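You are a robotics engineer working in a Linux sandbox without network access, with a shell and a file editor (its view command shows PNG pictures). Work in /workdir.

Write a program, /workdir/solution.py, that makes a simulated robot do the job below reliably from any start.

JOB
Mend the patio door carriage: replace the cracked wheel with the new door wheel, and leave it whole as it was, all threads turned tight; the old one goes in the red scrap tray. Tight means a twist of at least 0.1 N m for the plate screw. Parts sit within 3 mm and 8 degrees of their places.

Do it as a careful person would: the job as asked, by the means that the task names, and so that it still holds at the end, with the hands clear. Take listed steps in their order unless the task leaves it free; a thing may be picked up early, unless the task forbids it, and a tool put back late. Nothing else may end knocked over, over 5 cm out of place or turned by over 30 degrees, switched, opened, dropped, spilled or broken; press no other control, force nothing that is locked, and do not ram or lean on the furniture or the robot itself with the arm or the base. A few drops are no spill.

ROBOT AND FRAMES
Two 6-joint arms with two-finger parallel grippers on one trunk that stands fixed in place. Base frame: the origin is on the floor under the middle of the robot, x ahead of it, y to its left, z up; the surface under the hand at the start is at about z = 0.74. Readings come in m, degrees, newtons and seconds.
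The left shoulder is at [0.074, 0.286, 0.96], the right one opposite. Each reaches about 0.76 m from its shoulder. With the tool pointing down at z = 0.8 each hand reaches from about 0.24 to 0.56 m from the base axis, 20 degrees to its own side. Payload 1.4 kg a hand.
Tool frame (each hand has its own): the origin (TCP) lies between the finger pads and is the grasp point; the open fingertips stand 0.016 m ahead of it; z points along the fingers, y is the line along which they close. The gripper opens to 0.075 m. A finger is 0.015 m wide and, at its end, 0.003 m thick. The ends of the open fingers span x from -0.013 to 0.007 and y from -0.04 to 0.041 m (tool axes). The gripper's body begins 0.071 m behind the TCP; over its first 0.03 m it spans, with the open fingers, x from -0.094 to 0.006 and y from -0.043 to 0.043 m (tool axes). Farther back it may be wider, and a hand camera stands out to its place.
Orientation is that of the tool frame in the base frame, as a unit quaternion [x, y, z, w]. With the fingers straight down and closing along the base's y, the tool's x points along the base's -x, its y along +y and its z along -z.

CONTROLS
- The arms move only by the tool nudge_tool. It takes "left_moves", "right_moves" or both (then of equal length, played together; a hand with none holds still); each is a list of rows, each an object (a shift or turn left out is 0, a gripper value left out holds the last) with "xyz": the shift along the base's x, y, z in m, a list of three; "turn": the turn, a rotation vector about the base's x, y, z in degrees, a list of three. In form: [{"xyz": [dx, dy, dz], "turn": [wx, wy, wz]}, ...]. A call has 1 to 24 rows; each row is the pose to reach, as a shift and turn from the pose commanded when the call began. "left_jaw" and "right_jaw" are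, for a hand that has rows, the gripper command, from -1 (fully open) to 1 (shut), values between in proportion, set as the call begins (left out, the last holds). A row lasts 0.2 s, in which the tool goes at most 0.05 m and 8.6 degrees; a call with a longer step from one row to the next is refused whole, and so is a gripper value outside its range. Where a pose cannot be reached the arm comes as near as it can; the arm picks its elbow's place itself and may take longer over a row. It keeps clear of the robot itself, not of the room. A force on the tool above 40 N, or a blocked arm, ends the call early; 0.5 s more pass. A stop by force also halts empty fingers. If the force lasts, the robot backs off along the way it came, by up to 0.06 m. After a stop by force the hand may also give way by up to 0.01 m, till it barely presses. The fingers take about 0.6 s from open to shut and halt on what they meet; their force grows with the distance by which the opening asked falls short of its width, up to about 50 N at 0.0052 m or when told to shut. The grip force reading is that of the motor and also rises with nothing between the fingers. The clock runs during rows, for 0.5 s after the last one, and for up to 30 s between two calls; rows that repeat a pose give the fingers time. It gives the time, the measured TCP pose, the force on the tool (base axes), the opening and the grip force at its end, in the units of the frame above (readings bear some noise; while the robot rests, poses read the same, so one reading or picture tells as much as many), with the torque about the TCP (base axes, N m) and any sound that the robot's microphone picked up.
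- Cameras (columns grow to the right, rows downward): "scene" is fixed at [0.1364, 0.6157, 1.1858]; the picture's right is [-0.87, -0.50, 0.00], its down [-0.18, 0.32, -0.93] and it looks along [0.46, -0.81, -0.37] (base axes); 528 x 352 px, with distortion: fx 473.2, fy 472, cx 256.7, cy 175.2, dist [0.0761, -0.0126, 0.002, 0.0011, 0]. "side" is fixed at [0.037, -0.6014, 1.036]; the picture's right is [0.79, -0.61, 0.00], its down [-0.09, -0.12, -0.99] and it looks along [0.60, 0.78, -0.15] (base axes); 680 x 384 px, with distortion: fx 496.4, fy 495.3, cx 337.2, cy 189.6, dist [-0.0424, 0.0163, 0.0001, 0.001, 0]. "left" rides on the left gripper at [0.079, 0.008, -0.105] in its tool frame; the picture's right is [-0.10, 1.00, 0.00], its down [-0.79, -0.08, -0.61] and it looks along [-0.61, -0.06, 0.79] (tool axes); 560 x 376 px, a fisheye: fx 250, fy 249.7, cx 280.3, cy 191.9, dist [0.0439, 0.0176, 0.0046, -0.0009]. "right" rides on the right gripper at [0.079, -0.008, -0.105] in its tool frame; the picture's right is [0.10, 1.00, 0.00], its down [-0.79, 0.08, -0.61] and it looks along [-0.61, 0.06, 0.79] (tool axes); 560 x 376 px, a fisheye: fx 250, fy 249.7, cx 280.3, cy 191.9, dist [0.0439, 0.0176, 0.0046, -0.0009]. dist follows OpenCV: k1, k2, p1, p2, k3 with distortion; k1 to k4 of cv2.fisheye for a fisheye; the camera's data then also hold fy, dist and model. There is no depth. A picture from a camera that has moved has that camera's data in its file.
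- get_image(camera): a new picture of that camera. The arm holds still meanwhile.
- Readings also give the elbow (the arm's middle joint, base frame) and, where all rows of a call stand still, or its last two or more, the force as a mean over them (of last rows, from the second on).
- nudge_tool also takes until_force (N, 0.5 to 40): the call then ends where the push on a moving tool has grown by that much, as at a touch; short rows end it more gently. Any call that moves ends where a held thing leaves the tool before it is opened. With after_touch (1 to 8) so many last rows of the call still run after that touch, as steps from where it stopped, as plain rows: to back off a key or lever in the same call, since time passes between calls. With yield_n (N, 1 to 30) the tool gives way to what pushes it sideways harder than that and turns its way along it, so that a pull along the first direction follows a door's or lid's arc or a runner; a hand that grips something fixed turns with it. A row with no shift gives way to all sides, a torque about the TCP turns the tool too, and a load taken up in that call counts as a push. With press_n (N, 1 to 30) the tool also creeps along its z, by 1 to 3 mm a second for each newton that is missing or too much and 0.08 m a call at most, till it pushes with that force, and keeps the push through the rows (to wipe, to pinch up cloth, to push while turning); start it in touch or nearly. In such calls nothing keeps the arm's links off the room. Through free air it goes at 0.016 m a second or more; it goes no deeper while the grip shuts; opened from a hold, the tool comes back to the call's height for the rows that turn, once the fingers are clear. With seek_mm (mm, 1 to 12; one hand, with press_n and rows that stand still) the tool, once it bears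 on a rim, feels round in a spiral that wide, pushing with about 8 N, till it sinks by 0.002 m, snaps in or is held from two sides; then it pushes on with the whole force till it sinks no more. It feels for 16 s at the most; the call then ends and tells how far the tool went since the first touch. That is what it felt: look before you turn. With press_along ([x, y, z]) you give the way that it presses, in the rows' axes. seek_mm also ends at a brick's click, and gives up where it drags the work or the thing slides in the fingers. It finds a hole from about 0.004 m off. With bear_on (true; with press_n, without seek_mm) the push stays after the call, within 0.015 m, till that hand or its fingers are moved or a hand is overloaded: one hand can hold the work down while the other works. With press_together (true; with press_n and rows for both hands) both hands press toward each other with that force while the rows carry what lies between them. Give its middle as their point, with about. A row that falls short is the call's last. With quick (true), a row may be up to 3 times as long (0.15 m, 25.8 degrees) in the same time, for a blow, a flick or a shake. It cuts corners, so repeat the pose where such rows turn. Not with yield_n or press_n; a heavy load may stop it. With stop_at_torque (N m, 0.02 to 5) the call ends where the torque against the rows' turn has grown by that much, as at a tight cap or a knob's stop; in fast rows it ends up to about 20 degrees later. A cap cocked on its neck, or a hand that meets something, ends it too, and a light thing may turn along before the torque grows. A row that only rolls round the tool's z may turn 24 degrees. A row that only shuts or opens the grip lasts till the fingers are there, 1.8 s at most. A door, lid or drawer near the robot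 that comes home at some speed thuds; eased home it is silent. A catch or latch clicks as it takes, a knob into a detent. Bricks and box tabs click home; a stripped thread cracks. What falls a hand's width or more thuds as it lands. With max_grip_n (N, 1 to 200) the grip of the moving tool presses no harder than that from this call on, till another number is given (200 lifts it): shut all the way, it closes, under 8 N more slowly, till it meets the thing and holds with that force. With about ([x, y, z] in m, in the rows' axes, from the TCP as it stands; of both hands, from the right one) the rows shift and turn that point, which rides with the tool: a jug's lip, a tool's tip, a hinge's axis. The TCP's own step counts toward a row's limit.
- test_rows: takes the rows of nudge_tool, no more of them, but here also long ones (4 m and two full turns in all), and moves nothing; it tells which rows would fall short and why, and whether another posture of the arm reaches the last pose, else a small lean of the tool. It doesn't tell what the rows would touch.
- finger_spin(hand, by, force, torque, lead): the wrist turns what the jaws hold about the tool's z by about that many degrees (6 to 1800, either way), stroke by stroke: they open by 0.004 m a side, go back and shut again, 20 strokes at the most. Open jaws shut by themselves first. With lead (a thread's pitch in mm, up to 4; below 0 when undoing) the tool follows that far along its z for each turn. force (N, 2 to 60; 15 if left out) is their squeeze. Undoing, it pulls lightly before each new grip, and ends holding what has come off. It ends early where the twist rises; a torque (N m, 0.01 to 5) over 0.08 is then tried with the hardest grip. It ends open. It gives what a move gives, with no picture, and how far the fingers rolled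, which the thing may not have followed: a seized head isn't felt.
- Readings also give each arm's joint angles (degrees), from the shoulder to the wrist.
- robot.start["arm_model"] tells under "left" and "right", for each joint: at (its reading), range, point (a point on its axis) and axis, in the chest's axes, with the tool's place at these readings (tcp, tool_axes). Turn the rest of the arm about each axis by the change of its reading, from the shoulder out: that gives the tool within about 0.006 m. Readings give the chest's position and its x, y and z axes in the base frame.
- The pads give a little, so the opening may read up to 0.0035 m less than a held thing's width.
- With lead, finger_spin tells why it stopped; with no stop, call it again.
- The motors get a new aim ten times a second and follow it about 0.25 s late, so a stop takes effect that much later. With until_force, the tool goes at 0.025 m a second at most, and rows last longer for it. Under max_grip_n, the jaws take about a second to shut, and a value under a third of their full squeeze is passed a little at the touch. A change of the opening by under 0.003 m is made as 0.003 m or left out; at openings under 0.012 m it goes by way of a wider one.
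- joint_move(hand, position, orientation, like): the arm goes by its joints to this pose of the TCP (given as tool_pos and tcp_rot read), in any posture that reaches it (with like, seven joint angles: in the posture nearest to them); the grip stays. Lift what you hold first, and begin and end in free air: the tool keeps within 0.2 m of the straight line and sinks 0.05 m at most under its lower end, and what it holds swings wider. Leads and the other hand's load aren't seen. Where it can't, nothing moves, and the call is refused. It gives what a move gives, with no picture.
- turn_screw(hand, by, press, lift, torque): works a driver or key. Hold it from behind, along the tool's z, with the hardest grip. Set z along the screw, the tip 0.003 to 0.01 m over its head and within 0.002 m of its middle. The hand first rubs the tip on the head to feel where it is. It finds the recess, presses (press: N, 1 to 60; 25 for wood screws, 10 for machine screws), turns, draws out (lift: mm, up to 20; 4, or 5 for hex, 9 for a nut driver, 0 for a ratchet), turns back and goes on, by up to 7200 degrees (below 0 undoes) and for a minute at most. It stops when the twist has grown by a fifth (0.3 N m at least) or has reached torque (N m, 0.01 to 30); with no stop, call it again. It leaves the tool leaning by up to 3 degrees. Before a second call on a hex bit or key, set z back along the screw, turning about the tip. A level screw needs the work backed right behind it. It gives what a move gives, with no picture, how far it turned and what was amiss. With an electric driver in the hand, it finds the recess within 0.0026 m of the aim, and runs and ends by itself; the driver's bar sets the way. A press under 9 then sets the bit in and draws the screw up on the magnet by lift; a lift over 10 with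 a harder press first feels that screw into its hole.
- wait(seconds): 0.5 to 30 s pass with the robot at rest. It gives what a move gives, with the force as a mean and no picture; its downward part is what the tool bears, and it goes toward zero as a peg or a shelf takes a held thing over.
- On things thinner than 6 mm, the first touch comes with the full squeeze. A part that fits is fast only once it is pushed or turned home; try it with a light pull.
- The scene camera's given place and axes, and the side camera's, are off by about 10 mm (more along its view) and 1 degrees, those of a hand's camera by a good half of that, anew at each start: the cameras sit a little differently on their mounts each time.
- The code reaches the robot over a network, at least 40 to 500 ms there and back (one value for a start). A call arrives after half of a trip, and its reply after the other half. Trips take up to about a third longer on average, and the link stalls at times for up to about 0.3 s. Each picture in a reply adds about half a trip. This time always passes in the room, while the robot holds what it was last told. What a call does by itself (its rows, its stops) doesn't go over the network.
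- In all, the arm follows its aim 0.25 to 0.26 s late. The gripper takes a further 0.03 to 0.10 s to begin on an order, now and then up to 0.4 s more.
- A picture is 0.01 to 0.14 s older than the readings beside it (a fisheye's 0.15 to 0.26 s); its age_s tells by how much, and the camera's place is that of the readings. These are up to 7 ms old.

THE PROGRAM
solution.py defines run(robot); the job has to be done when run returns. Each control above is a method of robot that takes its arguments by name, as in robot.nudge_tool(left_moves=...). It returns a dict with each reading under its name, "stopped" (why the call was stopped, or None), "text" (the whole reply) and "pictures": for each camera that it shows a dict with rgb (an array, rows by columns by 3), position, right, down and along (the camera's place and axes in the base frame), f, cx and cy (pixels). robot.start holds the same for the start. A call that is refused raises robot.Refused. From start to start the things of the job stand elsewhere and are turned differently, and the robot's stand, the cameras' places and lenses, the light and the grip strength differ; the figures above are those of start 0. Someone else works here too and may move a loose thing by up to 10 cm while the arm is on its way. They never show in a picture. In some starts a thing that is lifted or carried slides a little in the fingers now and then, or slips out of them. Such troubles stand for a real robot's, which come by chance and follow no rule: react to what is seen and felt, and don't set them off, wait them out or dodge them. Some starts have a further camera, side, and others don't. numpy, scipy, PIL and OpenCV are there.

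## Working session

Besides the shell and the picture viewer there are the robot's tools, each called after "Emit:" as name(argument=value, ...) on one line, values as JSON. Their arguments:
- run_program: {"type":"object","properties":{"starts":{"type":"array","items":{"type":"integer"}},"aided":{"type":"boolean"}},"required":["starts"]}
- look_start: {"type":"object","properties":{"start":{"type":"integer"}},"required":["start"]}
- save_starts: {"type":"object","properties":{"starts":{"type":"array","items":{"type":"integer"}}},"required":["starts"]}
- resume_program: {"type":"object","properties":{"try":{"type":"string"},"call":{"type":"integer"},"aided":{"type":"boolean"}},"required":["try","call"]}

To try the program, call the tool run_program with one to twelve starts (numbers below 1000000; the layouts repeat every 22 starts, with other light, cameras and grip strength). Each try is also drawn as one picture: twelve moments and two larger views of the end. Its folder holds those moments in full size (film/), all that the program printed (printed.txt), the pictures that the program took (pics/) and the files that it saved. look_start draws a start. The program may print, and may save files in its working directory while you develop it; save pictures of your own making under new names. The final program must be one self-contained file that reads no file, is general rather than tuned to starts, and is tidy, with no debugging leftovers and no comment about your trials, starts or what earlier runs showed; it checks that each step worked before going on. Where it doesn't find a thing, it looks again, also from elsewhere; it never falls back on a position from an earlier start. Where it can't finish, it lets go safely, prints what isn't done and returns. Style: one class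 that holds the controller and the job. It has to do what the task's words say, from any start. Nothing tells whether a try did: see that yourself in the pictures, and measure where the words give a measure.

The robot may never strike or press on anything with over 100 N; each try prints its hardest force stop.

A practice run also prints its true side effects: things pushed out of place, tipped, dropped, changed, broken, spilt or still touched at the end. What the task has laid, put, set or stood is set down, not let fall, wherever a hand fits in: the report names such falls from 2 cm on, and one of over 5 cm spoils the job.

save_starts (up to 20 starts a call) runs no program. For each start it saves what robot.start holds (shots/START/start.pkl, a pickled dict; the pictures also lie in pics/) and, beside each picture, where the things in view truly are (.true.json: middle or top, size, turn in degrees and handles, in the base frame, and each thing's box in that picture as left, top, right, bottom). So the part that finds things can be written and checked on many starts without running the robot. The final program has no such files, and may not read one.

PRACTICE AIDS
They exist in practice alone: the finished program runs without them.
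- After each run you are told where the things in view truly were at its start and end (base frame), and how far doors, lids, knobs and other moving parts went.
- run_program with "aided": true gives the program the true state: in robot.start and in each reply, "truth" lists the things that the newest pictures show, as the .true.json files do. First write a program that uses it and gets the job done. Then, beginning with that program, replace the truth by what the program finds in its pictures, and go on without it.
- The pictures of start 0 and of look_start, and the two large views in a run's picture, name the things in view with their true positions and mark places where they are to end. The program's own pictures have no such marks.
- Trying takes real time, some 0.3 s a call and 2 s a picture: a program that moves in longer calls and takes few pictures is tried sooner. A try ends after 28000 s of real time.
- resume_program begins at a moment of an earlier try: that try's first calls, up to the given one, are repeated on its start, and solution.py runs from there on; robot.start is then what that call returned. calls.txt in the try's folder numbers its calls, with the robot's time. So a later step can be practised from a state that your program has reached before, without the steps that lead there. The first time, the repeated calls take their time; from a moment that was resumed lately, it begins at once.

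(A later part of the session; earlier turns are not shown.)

```bash
cd /workdir && cat src/d_shapes.py src/e_control.py
```

```text
# ---------------------------------------------------------------- the things, measured in m
# Each frame lies under its thing's middle. The carriage's has y along the plate and the wheels toward -x.

BENCH = 0.74
PINS = [(-0.006, y) for y in (-0.04, 0.04)]
SCREWS = [(0.0, y) for y in (-0.094, 0.094)]
WHEEL_SEAT, SPACER_SEAT, PLATE_SEAT, PIN_TOP = 0.0157, 0.0315, 0.0382, 0.045
HEAD_TOP, RECESS, THREAD = 0.05, 0.0027, 0.004
BLOCK_TOP, BLOCK_FLOOR, TRAY_FLOOR, BAR_TRAVEL = 0.07, 0.006, 0.004, 0.005

STAND = box(-0.044, 0.042, -0.1279, 0.1279, 0, 0.0069) + box(-0.0319, 0.0295, -0.1141, 0.1141, 0.0069, 0.0137)
STAND += [piece for x in (-0.0371, 0.035) for y in (-0.1211, 0.1211)
          for piece in disc(x, y, 0.0069, 0.009, 0.0025, "t", 8)]
STAND += box(0.08, 0.1106, -0.1001, -0.0199, 0, 0.0128)
BODY = [piece for ends in ((-0.1053, -0.0831), (0.0831, 0.1053))
        for piece in box(-0.0231, 0.0231, *ends, 0.0137, 0.0379, "ts")]
BODY += box(0.0192, 0.0231, -0.0831, 0.0831, 0.0137, 0.037, "t") + [circle(*xy, 0.0379, 0.0029, 10) for xy in SCREWS]
BODY += [piece for xy in PINS for piece in disc(*xy, 0.0137, 0.0428, 0.006, "s")]
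PLATE = box(-0.0231, 0.0231, -0.1052, 0.1052, 0, 0.0066, "tb") + [circle(*xy, 0.0066, 0.0063) for xy in PINS]
PLATE += box(-0.0056, 0.0056, -0.0245, 0.0245, 0.0066, 0.018, "tb")
PLATE += [piece for xy in SCREWS for piece in disc(*xy, 0.0066, 0.016, 0.0055, "")]
WHEEL = disc(0, 0, 0.0012, 0.0148, 0.022, "tb", 40) + [circle(0, 0, 0.0148, 0.006, 14)]
SPACER = disc(0, 0, 0, 0.0058, 0.012, "tb", 32)
BLOCK = box(-0.035, 0.035, -0.0525, 0.0525, 0, BLOCK_TOP) + [circle(0, 0, BLOCK_TOP, 0.0054, 14)]
TRAY = box(-0.048, 0.048, -0.06, 0.06, 0, 0.027)[1:] + box(-0.048, 0.048, -0.06, 0.06, 0, TRAY_FLOOR, "")
TRAY += [box(*wall, 0, 0.027, "")[0] for wall in ((-0.048, -0.044, -0.06, 0.06), (0.044, 0.048, -0.06, 0.06),
                                                  (-0.048, 0.048, -0.06, -0.056), (-0.048, 0.048, 0.056, 0.06))]
BOARD = [(-0.05, -0.21, 0.002), (-0.05, 0.21, 0.002), (0.1, 0.21, 0.265), (0.1, -0.21, 0.265)]
LEAFLET = outline(BOARD, step=8 * MM) + [solid(BOARD + [(0.14, y, 0) for y in (-0.21, 0.21)])]


def driver_shape(bar=None):
    """The driver with its tip at the origin. Where it is known which way the bar is set, that and the pads show too."""
    corners = [disc(x, y, 0.118, 0.22, 0.006, "s", step=5 * MM) for x in (-0.015, 0.015) for y in (-0.015, 0.015)]
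    out = [corner[1] for corner in corners] + [solid(np.vstack([corner[0]["corners"] for corner in corners]))]
    for side in (-1, 1):
        out += [line((side * 0.0195, -0.012, z), (side * 0.0195, 0.012, z)) for z in (0.1135, 0.2193)]
        out += [line((-0.012, side * 0.0195, z), (0.012, side * 0.0195, z)) for z in (0.1135, 0.2193)]
    out += disc(0, 0, 0.0944, 0.1135, 0.0142, "bs", 30) + disc(0, 0, 0.0866, 0.0944, 0.0142, "bs", 14, foot=0.007)
    out += disc(0, 0, 0.007, 0.0866, 0.003, "s") + disc(0, 0, 0, 0.007, 0.0029, "s", step=2 * MM, foot=0.0007)
    if bar is not None:
        shift = bar * BAR_TRAVEL
        out += box(shift - 0.0254, shift + 0.0254, -0.004, 0.004, 0.0984, 0.1067, step=3 * MM, trim=0.5 * MM)
        for y in (-0.0213, 0.0213):
            out += outline([(x, y, z) for x, z, _ in rectangle(-0.013, 0.013, 0.1263, 0.1903, 0)])
    return out


def turned(*yaws):
    return [standing((0, 0, 0), yaw * DEG) for yaw in yaws]


# The driver on its side, with the handle over the origin.
LYING = pose((0.166, 0, 0.021), (0, -90 * DEG, 0)) @ turned(180)[0]
ON_BENCH = spread((5, 5, 0.01), (0.01, 0.01, 4))

# How each kind of thing looks from above: its colour, the height where that shows, its half sizes or radius,
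# the ways it may lie under that outline, and how rough a first guess and a later one are.
# For what gets carried: its width between the fingers, the height of their tips, the squeeze and its weight in N.
USUAL = {"lies": turned(0), "rough": spread((7, 7, 2), (0.5, 0.5, 6)), "doubt": ON_BENCH}
KINDS = {
    "stand": {"shape": STAND, "colour": "blue", "top": 0.01, "half": (0.043, 0.128),
              "rough": spread((12, 12, 15), (3, 3, 5))},
    "body": {"shape": BODY},
    "block": {"shape": BLOCK, "colour": "yellow", "top": 0.05, "half": (0.04, 0.055),
              "lies": turned(*range(-60, 91, 30))},
    "tray": {"shape": TRAY, "colour": "red", "top": 0.016, "half": (0.05, 0.062), "lies": turned(*range(-60, 91, 30))},
    "leaflet": {"shape": LEAFLET, "colour": "white", "top": 0.0, "half": (0.05, 0.22),
                "rough": spread((7, 28, 2), (0.5, 0.5, 6))},
    "driver": {"shape": driver_shape(), "colour": "deep blue", "top": 0.03, "half": (0.028, 0.057),
               "lies": [turn @ LYING for turn in turned(90, -90)], "rough": spread(8, (7, 7, 6)),
               "doubt": spread(4, 2.5), "width": 0.042, "squeeze": 200, "weight": 3.1},
    "plate": {"shape": PLATE, "colour": "white", "top": 0.006, "half": (0.023, 0.105),
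              "width": 0.051, "tips": 0.008, "squeeze": 40, "weight": 2.7},
    "new wheel": {"shape": WHEEL, "colour": "white", "top": 0.012, "half": (0.023,),
                  "width": 0.043, "tips": 0.003, "squeeze": 25, "weight": 0.2},
    "cracked wheel": {"shape": WHEEL, "colour": "yellow", "top": 0.012, "half": (0.023,),
                      "width": 0.043, "tips": 0.003, "squeeze": 25, "weight": 0.2},
    "spacer": {"shape": SPACER, "colour": "yellow", "top": 0.005, "half": (0.013,),
               "width": 0.023, "tips": 0.001, "squeeze": 20, "weight": 0.1},
    "good wheel": {"shape": WHEEL},
    "other spacer": {"shape": SPACER},
}
KINDS = {name: {**USUAL, **kind} for name, kind in KINDS.items()}
SEATS = {"cracked wheel": WHEEL_SEAT, "new wheel": WHEEL_SEAT, "spacer": SPACER_SEAT, "plate": PLATE_SEAT}


def finger_outline(width):
    """The edges of both fingers that their own camera sees, in the tool's frame."""
    back = np.array([(5.25, 3.3, 15), (5.3, 4.6, 8), (5.5, 6.45, -4), (5.65, 9.45, -16), (5.8, 15.35, -30),
                     (6.0, 20.2, -42), (6.1, 24.9, -54)]) * MM
    face = np.array([(-3.3, 0, 15.5), (-12.8, 0.33, 8), (-22.8, 0.52, -4), (-33.1, 1.35, -15)]) * MM
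    tip = np.array([(5.25, 0.4, 16), (5.25, 2.6, 16)]) * MM
    out = []
    for side in (-1, 1):
        for corners, step in ((back, 2 * MM), (face, 3 * MM), (tip, 0.4 * MM)):
            corners = (corners + (0, width / 2, 0)) * (1, side, 1)
            out += [line(a, b, step, 0) for a, b in zip(corners, corners[1:])]
    return out


@lru_cache(maxsize=None)
def gripper_solids(millimetres):
    """The gripper's fingers, at an opening of so many mm, and its body, in the tool's frame."""
    sections = np.array([(-4, 3.4, 16), (-14, 4.6, 8), (-34, 9.5, -16), (-66, 22, -46), (-94, 26, -66)]) * MM
    out = [solid([(x, side * (millimetres * MM / 2 + y), z) for far, thick, z in pair
                  for x in (far, 0.006) for y in (0, thick)])
           for side in (-1, 1) for pair in zip(sections, sections[1:])]
    return out + box(-0.09, 0.008, -0.05, 0.05, -0.09, -0.06, "") + box(-0.075, -0.013, -0.03, 0.03, -0.25, -0.09, "")


@lru_cache(maxsize=None)
def gripper_points(millimetres):
    """Points all over the gripper and its camera, and how much room each of them wants."""
    pieces = gripper_solids(millimetres) + box(0.075, 0.1, -0.02, 0.02, -0.128, -0.103, "")
    points = np.vstack([outer_points(pieces), line((0, 0, -0.125), (0.075, 0, -0.115), 0.01)["edges"][:, :3]])
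    return points, np.minimum(0.08 * (0.016 - points[:, 2]), 0.008)


# ---------------------------------------------------------------- colours, and first guesses of where things are

CELL = 4 * MM


def bench_grid(height, cell=CELL):
    axes = np.arange(0.2, 0.85, cell), np.arange(-0.6, 0.4, cell), [BENCH + height]
    return np.stack(np.meshgrid(*axes, indexing="ij"), -1)[:, :, 0]


def colours(view, points):
    """How much, from 0 to 1, the view shows each colour at these points. The bench is taken to be grey."""
    if "grey" not in view:
        spots = bench_grid(0, 0.02)[2:-8, 7:-7]
        spots = spots[in_sight(view, spots)]
        view["grey"] = np.median(sample(view["image"], project(view, spots)), 0) if len(spots) > 40 else 110
    r, g, b = np.moveaxis(np.log((sample(view["image"], project(view, points)) + 8) / (view["grey"] + 8)), -1, 0)
    signs = {"blue": b - r - 0.28, "deep blue": b - r - 1.1, "red": r - g - 0.55, "green": g - np.maximum(r, b) - 0.25,
             "yellow": np.minimum(r - b - 0.32, 0.55 - r + g), "white": np.minimum(g - 0.3, 0.32 - np.abs(r - b)),
             "grey": np.minimum(0.2 - np.abs(r - b), 0.7 - np.abs(g))}
    return {name: (0.5 + 5 * sign).clip(0, 1) for name, sign in signs.items()}


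def guesses(view, kind, level=0.0):
    """The upright poses at which the view shows most of the kind's colour, with little of it round about."""
    grid = bench_grid(level + kind["top"])
    seen = in_sight(view, grid).astype(np.float32)
    colour = (colours(view, grid)[kind["colour"]] * seen).astype(np.float32)
    reach = int(norm(np.array(kind["half"])) / CELL) + 6
    x, y = np.mgrid[-reach:reach + 1, -reach:reach + 1] * CELL
    yaws = np.arange(-90, 90, 10) * DEG if len(kind["half"]) == 2 else [0.0]
    scores = []
    for yaw in yaws:
        along = np.abs([x * np.cos(yaw) + y * np.sin(yaw), y * np.cos(yaw) - x * np.sin(yaw)])
        beyond = (np.array([np.hypot(x, y)] if len(yaws) == 1 else along).T - kind["half"]).max(-1).T
        shares = []
        for zone in (beyond < 0, (beyond > 0.004) & (beyond < 0.02)):
            zone = (zone / zone.sum()).astype(np.float32)
            sums = [cv2.filter2D(layer, -1, zone, borderType=cv2.BORDER_CONSTANT) for layer in (colour, seen)]
            shares.append(sums[0] / np.maximum(sums[1], 0.7))
        scores.append(shares[0] - shares[1])
    best, out = np.max(scores, 0), []
    while len(out) < 3 and best.max() > 0.12:
        i, j = np.unravel_index(best.argmax(), best.shape)
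        out.append(standing((*grid[i, j, :2], BENCH + level), yaws[np.argmax([score[i, j] for score in scores])]))
        best[norm(grid - grid[i, j]) < 1.5 * min(kind["half"])] = 0
    return out


# ---------------------------------------------------------------- the controller and the job

HANDS = {"left": 1, "right": -1}
OPEN = 0.075
STIFFNESS = np.array([80.0, 80, 80, 10, 10, 10])
SWINGS = np.linspace(1, 0, 11) * (-1) ** np.arange(11)
WIGGLE = np.array([0.6, 0.7, -1.0, 1.2, 1.2, 1.5]) * DEG
# What is learnt about each arm: joint zeros, shift and turn of its foot, sag per joint, the camera's seat
# on the gripper, and a passing rest that fades as the arm moves on.
ZEROS, FOOT, SAG, SEAT, REST = slice(0, 6), slice(6, 12), slice(12, 16), slice(16, 22), slice(22, 28)
REST_DOUBT = spread(0.8, 0.2)
FIRST_DOUBT = np.diag(np.concatenate([
    (np.array([1.2, 1.2, 1.2, 2.5, 2.5, 3.5]) * DEG) ** 2, np.diag(spread((35, 35, 12), (0.8, 0.8, 3))),
    (np.array([0.12, 0.15, 0.5, 0.5]) * DEG) ** 2, np.diag(spread(5, 0.4)), np.diag(REST_DOUBT)]))
# High poses from which the bench is searched: x, y to the hand's own side, yaw to the other side, and pitch.
LOOKOUTS = [(0.36, 0.13, 0, 26), (0.34, 0.13, 0, 0), (0.42, 0.0, 25, 30), (0.35, 0.3, -10, 22), (0.48, 0.1, 5, 28),
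            (0.33, -0.03, 45, 10), (0.3, 0.3, -20, 0)]
# Close poses from which the carriage is inspected: place in its frame, yaw and pitch.
CLOSE_LOOKS = [((-0.05, -0.02, 0.12), 40, 10), ((-0.06, -0.02, 0.13), -10, 35)]
# Ways to hold a thing, as hand and pitch, the best first: for fitting a part, for merely moving it,
# for standing a fallen driver up, and for merely moving that.
FINE_WAYS = [("right", pitch) for pitch in (10, 16, 22, 28)]
ALL_WAYS = [(hand, pitch) for pitch in (14, 24, 32, 38, 44, 50, 56) for hand in ("right", "left")]
RIGHTING_WAYS = [("right", pitch) for pitch in (54, 48, 60, 66)]
LYING_WAYS = [(hand, way * pitch) for pitch in (90, 105, 75, 120, 60, 132) for hand in ("right", "left") for way in (1, -1)]
# The room wanted round the hand, ample or just enough.
MARGINS = (5 * MM, 1 * MM)
# Where a part that doesn't drop over its pin is tried in turn.
SEARCH = np.array([(0, 0), (-1.5, 0), (1.5, 0), (0, -1.8), (0, 1.8), (-3, 0), (-2, -2), (-2, 2), (2, 2), (2, -2)]) * MM
UNDO, TIGHTEN = 1, -1


def pinch(name, pitch):
    """The tool's pose in a thing's frame, at a pitch in degrees: low on both sides of a part, or on the driver's handle.

    A pitch below 0 takes the handle with the hand rolled over.
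    """
    if name == "driver":
        return hand_pose((-0.006, 0, 0.164), np.pi * (pitch < 0), pitch * DEG)
    tips = (-0.005 * np.cos(2 * pitch * DEG), 0, KINDS[name]["tips"])
    return hand_pose(tips, 0, pitch * DEG) @ pose((-0.0055, 0, -0.016))


def bar_pinch(way, back):
    """The tool's pose, in the driver's frame, with one finger on the bar's end and the other on the handle."""
    slant = pose(rotvec=(0, 0, way * 18 * DEG))
    return hand_pose((0, 0.008, 0.1042), -90 * DEG, 100 * DEG) @ slant @ pose((0, 0, -back))


class Trouble(Exception):
    """A step went wrong; another go may mend it. lost names a thing that has to be found anew."""

    def __init__(self, what, lost=None):
        super().__init__(what)
        self.lost = lost


class Unfinished(Exception):
    """A step could not be done."""


class CarriageMender:
    def __init__(self, robot):
        self.robot = robot
        self.arms = {hand: make_arm(robot.start, hand) for hand in HANDS}
        self.state, self.angles, self.things = {}, {}, {}
        self.note(robot.start)
        self.sent = {hand: self.reading(hand) for hand in HANDS}
        self.bias = {hand: np.zeros(6) for hand in HANDS}
        self.load = {hand: 0.0 for hand in HANDS}
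        self.mount = {hand: inv(self.arms[hand]["tool"]) @ make_view(robot.start["pictures"][hand])["read"]
                      for hand in HANDS}
        self.learnt = {hand: np.zeros(len(FIRST_DOUBT)) for hand in HANDS}
        self.doubt = {hand: FIRST_DOUBT.copy() for hand in HANDS}
        self.last_angles = {hand: self.arms[hand]["home"] for hand in HANDS}
        self.bare = np.zeros(bench_grid(0, 0.01).shape[:2], bool)
        self.used_spots, self.pin, self.bar = [], None, None
        self.screw_rise, self.screw_order = [0.0, 0.0], [0, 1]

    # ------------------------------------------------------------ where the hands truly are

    def reading(self, hand):
        return pose(self.state[hand + "_tool_pos"], Rotation.from_quat(self.state[hand + "_tcp_rot"]).as_rotvec())

    def width(self, hand):
        return self.state[hand + "_width"]

    def true_tool(self, hand, angles, learnt=None):
        """The tool's true pose at these joint readings."""
        learnt = self.learnt[hand] if learnt is None else learnt
        arm = self.arms[hand]
        tool, jacobian, points = forward(arm, angles)
        weights = ((2, points[1:3].mean(0), 1.4), (3, points[2:4].mean(0), 1.0), (4, points[3], 0.4),
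                   (6, apply(tool, (-0.04, 0, -0.12)), 1.0), (6, tool[:3, 3], self.load[hand] / 9.8))
< truncated lines 265-423 >
...best = found if best is None or found["share"] > best["share"] + 0.08 else best
            if best["share"] > 0.65:
                break
        good = best["share"] > 0.42 and best["count"] > 15
        log("refine", name, len(views), round(best["share"], 2), int(best["count"]), fmt(best["step"]), factor)
        if good:
            self.put(name, best["at"], self.things[name]["by"])
        return good

    def look(self, hand):
        """A view that is set right by the carriage, as far as it shows that."""
        view = self.snap(hand)
        if self.edges_shown(view, "stand") > 90:
            self.sight(view, "stand")
        return view

    def edges_shown(self, view, name):
        """How many of a thing's edge points the view ought to show."""
        self.pose_view(view, name)
        return len(visible_edges(view, self.whole_shape(name), self.where(name))[0])

    def find_body(self, view):
        """The carriage has a little play in its stand."""
        self.pose_view(view, "body")
        found = fit([view], self.whole_shape("body"), self.where("body"), spread((0.5, 0.5, 0.01), (0.01, 0.01, 0.2)),
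                    reaches=(2, 1.5, 1.5))
        log("body", round(found["share"], 2), int(found["count"]), fmt(gap(found["at"], self.where("stand"))))
        if found["share"] > 0.42 and found["count"] > 40 and norm(gap(found["at"], self.where("stand"))[:3]) < 2.5 * MM:
            self.put("body", found["at"], "stand")
        self.pose_view(view)

    def find_held(self, view):
        """Finds how a thing sits in the hand whose camera took the view: it can slide and turn between the pads."""
        name = self.held(view["hand"])
        self.pose_view(view)
        axes = np.kron(np.eye(2), view["tool"][:3, :3])
        doubt = axes @ spread((1.2, 0.5, 1.0), (0.3, 1.0, 0.4)) @ axes.T
        return self.refine([view], name, doubt, view["tool"][:3, 3], (1, 5))

    def spot(self, views, name):
        """Searches all of the views for a thing. Returns the pose at which it seems to stand, or None."""
        kind, shape, best, most = KINDS[name], self.whole_shape(name), None, 0.0
        for view in views:
            self.pose_view(view, name)
            for guess, lie in product(guesses(view, kind), kind["lies"]):
                found = search([view], shape, guess @ lie, kind["rough"], guess[:3, 3])
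                part = found["count"] / max(1, len(visible_edges(dict(view, screens=[]), shape, found["at"])[0]))
                merit = found["share"] * np.sqrt(part) * found["count"] / (found["count"] + 15)
                log("spot", name, round(found["share"], 2), int(found["count"]), round(merit, 2), found["at"][:3, 3], round(heading(found["at"]) / DEG))
                if found["share"] > 0.55 and merit > max(most, 0.3):
                    best, most = found["at"], merit
            if most > 0.55:
                break
        return best

    def lookouts(self, hand):
        """Goes from one look-out to the next."""
        self.make_way(hand)
        for x, y, yaw, pitch in LOOKOUTS:
            self.travel(hand, hand_pose((x, y * HANDS[hand], 1.04), -yaw * HANDS[hand] * DEG, pitch * DEG))
            yield

    def find(self, name, hand="right", views=()):
        """Finds a thing anywhere on the bench: in the given views, or else from the look-outs."""
        for some in chain([views], ([self.look(hand)] for _ in self.lookouts(hand))):
            seems = self.spot(some, name)
            if seems is not None:
                self.put(name, seems if name == "driver" else upright(seems, BENCH), None)
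                return
        raise Unfinished(f"the {name} is nowhere to be seen")

    def inspect(self):
        """Close views of the carriage from two sides."""
        self.make_way("right")
        views = []
        for xyz, yaw, pitch in CLOSE_LOOKS:
            self.travel("right", self.within_reach("right", self.where("stand") @ hand_pose(xyz, yaw * DEG, pitch * DEG)))
            views.append(self.look("right"))
        return views

    def home(self, name):
        """A part's seat in the carriage's frame."""
        return pose((*((0, 0) if name == "plate" else self.pin), SEATS[name]))

    def find_on_carriage(self, name):
        """Tells whether a part has come to rest on its seat, or anywhere else on the carriage."""
        views, shape, seat = self.inspect(), KINDS[name]["shape"], self.where("body") @ self.home(name)
        for view in views:
            self.pose_view(view, name)
        twins = [self.where(each) for each, thing in self.things.items() if each != name and thing["shape"] is shape]
        fits = [search(views, shape, seat, spread(1.5, 1.5))]
        fits += [search(views, shape, guess, spread((8, 8, 12), (9, 9, 6)))
                 for view in views for guess in guesses(view, KINDS[name], 0.025)]
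        log("on carriage", [(round(each["share"], 2), int(each["count"]), fmt(gap(each["at"], seat))) for each in fits])
        fits = [each for each in fits if each["share"] > 0.5 and each["count"] > 20
                and all(norm(gap(each["at"], twin)[:3]) > 0.008 for twin in twins)]
        if not fits:
            return False
        at = max(fits, key=lambda each: each["share"] * np.sqrt(each["count"]))["at"]
        if norm(gap(at, seat)[:3]) < 2 * MM:
            self.put(name, seat, "body")
        else:
            self.put(name, at, "stand" if at[2, 3] > BENCH + 0.006 else None)
        return True

    def find_in_block(self):
        """Tells whether the driver has dropped back into its hole."""
        self.travel("right", self.in_block(back=0.13) @ self.driver_grip())
        handle = apply(self.in_block(), [(0, 0, z) for z in np.linspace(0.12, 0.21, 10)])
        there = colours(self.look("right"), handle)["deep blue"].mean() > 0.25
        if there:
            self.put("driver", self.in_block(), "block")
        return there

    def find_again(self, name):
        """Finds a thing that was moved or has fallen, beginning with where it may have got caught."""
        below = np.array([(*self.where(name)[:2, 3], BENCH)])
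        near = {each: distance(below, KINDS[each]["shape"], self.where(each))[0] < 0.06 for each in ("stand", "block")}
        self.put(name, self.where(name), None)
        if name == "driver":
            self.note_bar(None)
        if not (name in SEATS and near["stand"] and self.find_on_carriage(name)
                or name == "driver" and near["block"] and self.find_in_block()):
            self.find(name, "left" if self.held("left") else "right")

    # ------------------------------------------------------------ moving

    def note(self, reply):
        """Takes in a reply. The joint readings tell a tool's turn better than its own reading does."""
        self.state = reply
        for hand, arm in self.arms.items():
            angles = np.radians(reply[hand + "_joint angles"])[arm["used"]]
            tool, jacobian, _ = forward(arm, angles)
            error = gap(self.reading(hand), tool) * (1, 1, 1, 0.25, 0.25, 0.25)
            self.angles[hand] = angles + np.linalg.solve(jacobian.T @ jacobian + 1e-6 * np.eye(6), jacobian.T @ error)

    def pause(self, seconds):
        self.note(self.robot.wait(seconds=seconds))

    def command(self, hand, angles):
        """The pose to ask for so that the soft joints come to these angles under their load."""
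        give = forward(self.arms[hand], angles)[1][2] / STIFFNESS
        return forward(self.arms[hand], angles + self.bias[hand] + self.load[hand] * give)[0]

    def play(self, hand, poses, **options):
        """Sends poses, one a row, and leaves out those just out of reach. Returns why the arm stopped early, or None."""
        skip = 0
        while poses:
            steps = [gap(each, self.sent[hand]) for each in poses[:24]]
            if norm(steps[0][:3]) > 0.05 or norm(steps[0][3:]) > 8.5 * DEG:
                return "out of reach"
            rows = [{"xyz": step[:3].tolist(), "turn": np.degrees(step[3:]).tolist()} for step in steps]
            self.note(self.robot.nudge_tool(**{hand + "_moves": rows}, **options))
            short = re.search(r"out of reach.*?row (\d+)", self.state["text"])
            self.sent[hand] = self.command(hand, self.angles[hand]) if short else poses[len(rows) - 1]
            poses = poses[max(int(short[1]), 1) + skip if short else len(rows):]
            skip = 2 * skip + 1 if short else 0
            log_play(self, hand, rows, options)
            if self.state["stopped"]:
                self.sent = {each: self.reading(each) for each in HANDS}
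                return self.state["stopped"]
        return None

    def move(self, hand, *goals, stride=0.035, load=None, wiggle=0.0):
        """Takes the tool along straight lines through true poses, and returns the joint angles that it aimed at.

        load is the weight that the hand is to bear from now on; below 0 it presses down. A wiggle shakes every
        joint less and less at the end, so that friction leaves none of them off its aim.
        """
        self.load[hand] = self.load[hand] if load is None else load
        rows = [self.sent[hand]]
        for goal in goals:
            angles = self.posture(hand, goal)
            start, step = rows[-1], gap(self.command(hand, angles), rows[-1])
            count = int(np.ceil(1.3 * max(norm(step[:3]) / stride, norm(step[3:]) / (6 * DEG), 1e-6)))
            parts = np.arange(1, count + 1) / count
            rows += [moved(start, step * part) for part in parts - 0.3 * np.sin(2 * np.pi * parts) / (2 * np.pi)]
        rows += [self.command(hand, angles + wiggle * WIGGLE * part) for part in SWINGS] if wiggle else []
        stopped = self.play(hand, rows[1:] + rows[-1:])
        name = self.held(hand)
        if name and self.width(hand) < KINDS[name]["width"] - 8 * MM:
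            self.release(hand, None)
            raise Trouble(f"the {name} slipped out of the fingers", name)
        if stopped:
            raise Trouble(f"the arm stopped early: {stopped}")
        return angles

    def settle(self, hand, *goals, wiggle=0.8):
        """Moves in free air and comes to rest as exactly as it can."""
        angles = self.move(hand, *goals, wiggle=wiggle)
        there = self.command(hand, self.angles[hand])
        if norm(gap(there, self.sent[hand])[:3]) > 0.014:
            self.sent[hand] = there
        else:
            self.bias[hand] = self.bias[hand] + 0.5 * (angles - self.angles[hand]).clip(-2 * DEG, 2 * DEG)

    def align(self, hand, goal, point=(0, 0, 0), within=0.7 * MM):
        """Settles the tool till a point of it is, seen from above, where the goal has it. Tells whether it had to move."""
        for count in range(7):
            miss = norm((apply(self.tool(hand), point) - apply(goal, point)) * (1, 1, 0.4))
            log("   align", np.round((apply(self.tool(hand), point) - apply(goal, point)) / MM, 1))
            if miss < within + max(0, count - 3) * 0.8 * MM:
                return count > 0
            self.settle(hand, goal)
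        raise Trouble("the hand doesn't get to its place")

    def sink(self, hand, goal, stride=0.006):
        """Goes down to a goal without shaking, and makes up for what friction holds the joints back."""
        aim = goal
        for _ in range(3):
            self.move(hand, aim, stride=stride)
            lag = gap(goal, self.tool(hand))
            log("   sink", fmt(lag))
            if lag[2] > -MM or norm(gap(aim, goal)[:3]) > 6 * MM:
                return
            aim = moved(aim, 0.7 * lag)

    def clearance(self, hand, goal, width, but=None):
        """How far the hand, its forearm and its load would stay from the bench and all things but one."""
        points, wants = gripper_points(round(width / MM))
        wrist = apply(goal, (-0.044, 0, -0.24))
        forearm = wrist + np.arange(0, 0.25, 0.03)[:, None] * unit(self.arms[hand]["points"][1] - wrist)
        points, wants = np.vstack([apply(goal, points), forearm]), np.append(wants, np.full(len(forearm), 0.05))
        name = self.held(hand)
        if name and name != but:
            load = apply(goal @ self.things[name]["at"], outer_points(self.things[name]["shape"]))
            points, wants = np.vstack([points, load]), np.append(wants, np.zeros(len(load)))
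        gaps = [distance(points, thing["shape"], self.where(each)) for each, thing in self.things.items()
                if each not in (name, but)]
        return (np.min(gaps + [points[:, 2] - BENCH], 0) - wants).min()

    def within_reach(self, hand, goal):
        """The goal, drawn toward the shoulder if the arm is too short for it."""
        inward = unit((self.arms[hand]["points"][0] - goal[:3, 3]) * (1, 1, 0))
        for _ in range(12):
            if not self.too_far(hand, goal):
                break
            goal = pose(0.008 * inward) @ goal
        return goal

    def travel(self, hand, goal, exactly=False):
        """Goes up, across and down to the goal, as low as what is in the way allows."""
        here, routes = self.tool(hand), []
        for lift in (0, 0.02, 0.04, 0.07, 0.1, 0.14, 0.19, 0.25):
            top = min(max(here[2, 3], goal[2, 3]) + lift, 1.1)
            a, b = (self.within_reach(hand, raised(end, top - end[2, 3])) for end in (here, goal))
            parts = np.linspace(0, 1, 3 + int(norm(gap(b, a)[:3]) / 0.02))
            least = min(self.clearance(hand, moved(a, gap(b, a) * part), self.width(hand)) for part in parts)
            routes.append((least, [a, b, goal]))
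            if least > 0.014:
                break
        least, route = max(routes, key=lambda each: each[0])
        log("travel", hand, goal[:3, 3], "lift", lift, "least", round(least / MM))
        route = [end for end, after in zip(route, route[1:]) if min(norm(gap(end, each)) for each in (here, after)) > MM]
        (self.settle if exactly else self.move)(hand, *route, goal)

    def make_way(self, hand):
        """Parks the other hand to its own side."""
        other = next(each for each in HANDS if each != hand)
        rest = hand_pose((0.29, 0.34 * HANDS[other], 1.03), -15 * DEG * HANDS[other], 15 * DEG)
        if norm(gap(rest, self.tool(other))[:3]) > 0.06:
            self.travel(other, rest)

    def grip(self, hand, width, force=200):
        """Sets the jaws to an opening, or with 0 shuts them with this force. Returns the opening."""
        rows = [self.sent[hand]] * (3 if width else 7)
        self.play(hand, rows, max_grip_n=force, **{hand + "_jaw": float(1 - 2 * min(width, OPEN) / OPEN)})
        return self.width(hand)

    def release(self, hand, by, spare=0.014):
        """Opens the hand. What it held is carried by something else from now on."""
        name = self.held(hand)
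        self.put(name, self.where(name), by)
        self.things[name]["way"] = None
        self.load[hand] = 0.0
        self.grip(hand, KINDS[name]["width"] + spare)
```

```bash
cd /workdir && sed -n 90,262p src/e_control.py
```

```text
    def true_tool(self, hand, angles, learnt=None):
        """The tool's true pose at these joint readings."""
        learnt = self.learnt[hand] if learnt is None else learnt
        arm = self.arms[hand]
        tool, jacobian, points = forward(arm, angles)
        weights = ((2, points[1:3].mean(0), 1.4), (3, points[2:4].mean(0), 1.0), (4, points[3], 0.4),
                   (6, apply(tool, (-0.04, 0, -0.12)), 1.0), (6, tool[:3, 3], self.load[hand] / 9.8))
        torques = np.zeros(6)
        for count, centre, mass in weights:
            lever = centre - points[:count]
            torques[:count] += 9.8 * mass * (lever[:, 0] * jacobian[4, :count] - lever[:, 1] * jacobian[3, :count])
        bent = angles + learnt[ZEROS]
        bent[1:5] += learnt[SAG] * (torques[1:5] - (9, 4.5, 0, 0))
        return moved(twist(learnt[FOOT], arm["points"][0]) @ forward(arm, bent)[0], learnt[REST])

    def seat(self, hand, learnt=None):
        """The camera's true pose in the tool's frame."""
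        return moved(self.mount[hand], (self.learnt[hand] if learnt is None else learnt)[SEAT])

    def tool(self, hand):
        return self.true_tool(hand, self.angles[hand])

    def posture(self, hand, goal):
        """The joint readings at which the tool truly stands at the goal, or as near as it can."""
        wanted, angles = goal, None
        for _ in range(5):
            angles = solve(self.arms[hand], wanted, angles)
            wanted = moved(forward(self.arms[hand], angles)[0], gap(goal, self.true_tool(hand, angles)))
        return angles

    def room(self, hand, *goals):
        """The least room that the joints have left at these poses, in degrees; below 0 if one is out of reach."""
        postures = [self.posture(hand, goal) for goal in goals]
        return min(joint_room(self.arms[hand], angles) - norm(gap(goal, self.true_tool(hand, angles))) / MM
                   for goal, angles in zip(goals, postures))

    def bearing(self, hand, at):
        """The direction in which a place lies from the hand's shoulder."""
        away = at[:3, 3] - self.arms[hand]["points"][0]
        return np.arctan2(away[1], away[0])

    def too_far(self, hand, goal):
        return self.posture(hand, goal)[2] < BENT + 2 * DEG

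    def learn(self, hand, slopes, expected, step, doubt):
        """Takes in a measured twist that depends, by these slopes, on what is learnt."""
        gain = self.doubt[hand] @ slopes.T @ np.linalg.inv(expected)
        self.learnt[hand] = self.learnt[hand] + gain @ step
        self.doubt[hand] = self.doubt[hand] - gain @ (expected - doubt) @ gain.T

    # ------------------------------------------------------------ where the things are
    # A thing's pose "at" is given in the frame of what carries it, "by": a hand, another thing, or None.

    def add(self, name, at, by=None):
        self.things[name] = dict(KINDS[name], at=at, by=by, way=None)

    def frame(self, by):
        return np.eye(4) if by is None else self.tool(by) if by in HANDS else self.where(by)

    def where(self, name):
        return self.frame(self.things[name]["by"]) @ self.things[name]["at"]

    def put(self, name, at, by):
        """Notes that a thing stands at this pose of the base frame, and what carries it."""
        self.things[name].update(at=inv(self.frame(by)) @ at, by=by)

    def held(self, hand):
        return next((name for name, thing in self.things.items() if thing["by"] == hand), None)

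    def family(self, name):
        """A thing and all that rides on it."""
        return [name] + [each for child, thing in self.things.items() if thing["by"] == name
                         for each in self.family(child)]

    def whole_shape(self, name):
        back = inv(self.where(name))
        return [piece for each in self.family(name) for piece in placed(self.things[each]["shape"], back @ self.where(each))]

    # ------------------------------------------------------------ seeing

    def snap(self, hand):
        """A view from the hand's camera at rest, posed by what is learnt so far."""
        for _ in range(3):
            view = make_view(self.robot.get_image(camera=hand)["pictures"][hand])
            read = view["read"] @ inv(self.mount[hand])
            if norm(gap(read, self.reading(hand))[:3]) < 2.5 * MM:
                break
            self.pause(0.5)
        self.angles[hand] = solve(self.arms[hand], read, self.angles[hand], 0)
        view["hand"], view["angles"] = hand, self.angles[hand]
        view["grippers"] = [(gripper_solids(round(self.width(each) / MM)), inv(self.tool(hand)) @ self.tool(each),
                             (1.5 if each == hand else 10) * MM) for each in HANDS]
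        keep = np.exp(-norm(view["angles"] - self.last_angles[hand]) / (40 * DEG) - 0.05)
        fade = np.ones(len(FIRST_DOUBT))
        fade[REST] = keep
        self.learnt[hand] = self.learnt[hand] * fade
        self.doubt[hand] = self.doubt[hand] * np.outer(fade, fade)
        self.doubt[hand][REST, REST] += (1 - keep ** 2) * REST_DOUBT
        self.last_angles[hand] = view["angles"]
        self.pose_view(view)
        log_view(self, view)
        return view

    def pose_view(self, view, but=None):
        """Sets the view's pose, and lets the grippers and all known things, but one and its riders, screen it."""
        view["tool"] = self.true_tool(view["hand"], view["angles"])
        view["pose"] = view["tool"] @ self.seat(view["hand"])
        view["screens"] = [(shape, view["tool"] @ at, margin) for shape, at, margin in view["grippers"]]
        view["screens"] += [(thing["shape"], self.where(name), -0.25 * MM) for name, thing in self.things.items()
                            if name not in (self.family(but) if but else ())]

    def view_slopes(self, view, pivot):
        """How a thing seems to move in the view, as a twist about the pivot, with what is learnt."""
        hand, slopes, here = view["hand"], [], pose(pivot)
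        for nudge in 1e-6 * np.eye(len(FIRST_DOUBT)):
            learnt = self.learnt[hand] + nudge
            camera = self.true_tool(hand, view["angles"], learnt) @ self.seat(hand, learnt)
            slopes.append(gap(camera @ inv(view["pose"]) @ here, here) / -1e-6)
        return np.array(slopes).T

    def find_seat(self, view, hand):
        """Learns how the camera sits on its gripper from the outline of the fingers."""
        own = dict(view, pose=self.seat(hand), screens=[])
        slopes = -np.eye(len(FIRST_DOUBT))[SEAT]
        expected = slopes @ self.doubt[hand] @ slopes.T
        found = search([own], finger_outline(self.width(hand)), np.eye(4), expected, own["pose"][:3, 3], 4000, 8)
        log("seat", hand, round(found["share"], 2), fmt(found["step"]))
        if found["share"] > 0.55:
            self.learn(hand, slopes, expected, found["step"], found["doubt"])
        return found["share"] > 0.55

    def sight(self, view, name, own_doubt=None, near=None):
        """Finds a thing where it is thought to be, or near another pose, and tells whether it is there.

        What the thing's own doubt doesn't account for corrects the view and what is learnt about the arm.
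        """
        hand, at, shape = view["hand"], self.where(name), self.whole_shape(name)
        self.pose_view(view, name)
        pivot = at[:3, 3]
        slopes = self.view_slopes(view, pivot)
        own_doubt = np.zeros((6, 6)) if own_doubt is None else own_doubt
        expected = slopes @ self.doubt[hand] @ slopes.T + own_doubt
        found = fit([view], shape, at, expected, pivot, None if near is None else gap(near, at), (3, 2.5, 2, 1.5, 1.5))
        if near is None and (found["share"] < 0.6 or np.trace(expected[:3, :3]) > (3 * MM) ** 2):
            found = max(found, search([view], shape, at, expected * 2, pivot), key=lambda each: each["share"])
        good = found["share"] > 0.42 and found["count"] > (15 if own_doubt.any() else 40)
        log("sight", hand, name, round(found["share"], 2), int(found["count"]), fmt(found["step"]), round(found["surprise"], 1))
        if good:
            if found["step"] @ np.linalg.solve(expected, found["step"]) > 30 and not own_doubt.any():
                jump = np.linalg.solve(slopes[:, REST], found["step"])
                self.doubt[hand][REST, REST] += np.outer(jump, jump) + REST_DOUBT
                expected = slopes @ self.doubt[hand] @ slopes.T
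            found = fit([view], shape, at, expected / 3, pivot, found["step"], (1.5, 1.5))
            self.learn(hand, slopes, expected, found["step"], found["doubt"] * 3)
            self.put(name, moved(at, own_doubt @ np.linalg.solve(expected, found["step"])), self.things[name]["by"])
        self.pose_view(view)
        return good

    def refine(self, views, name, doubt, pivot=None, widen=(1,)):
        """Finds a thing in views whose poses are trusted, and tells whether it is there."""
        at, shape, best = self.where(name), self.whole_shape(name), None
        for view in views:
            self.pose_view(view, name)
        for factor in widen:
            found = search(views, shape, at, doubt * factor ** 2, pivot, 500 * factor)
            best = found if best is None or found["share"] > best["share"] + 0.08 else best
            if best["share"] > 0.65:
                break
        good = best["share"] > 0.42 and best["count"] > 15
        log("refine", name, len(views), round(best["share"], 2), int(best["count"]), fmt(best["step"]), factor)
        if good:
            self.put(name, best["at"], self.things[name]["by"])
        return good
```

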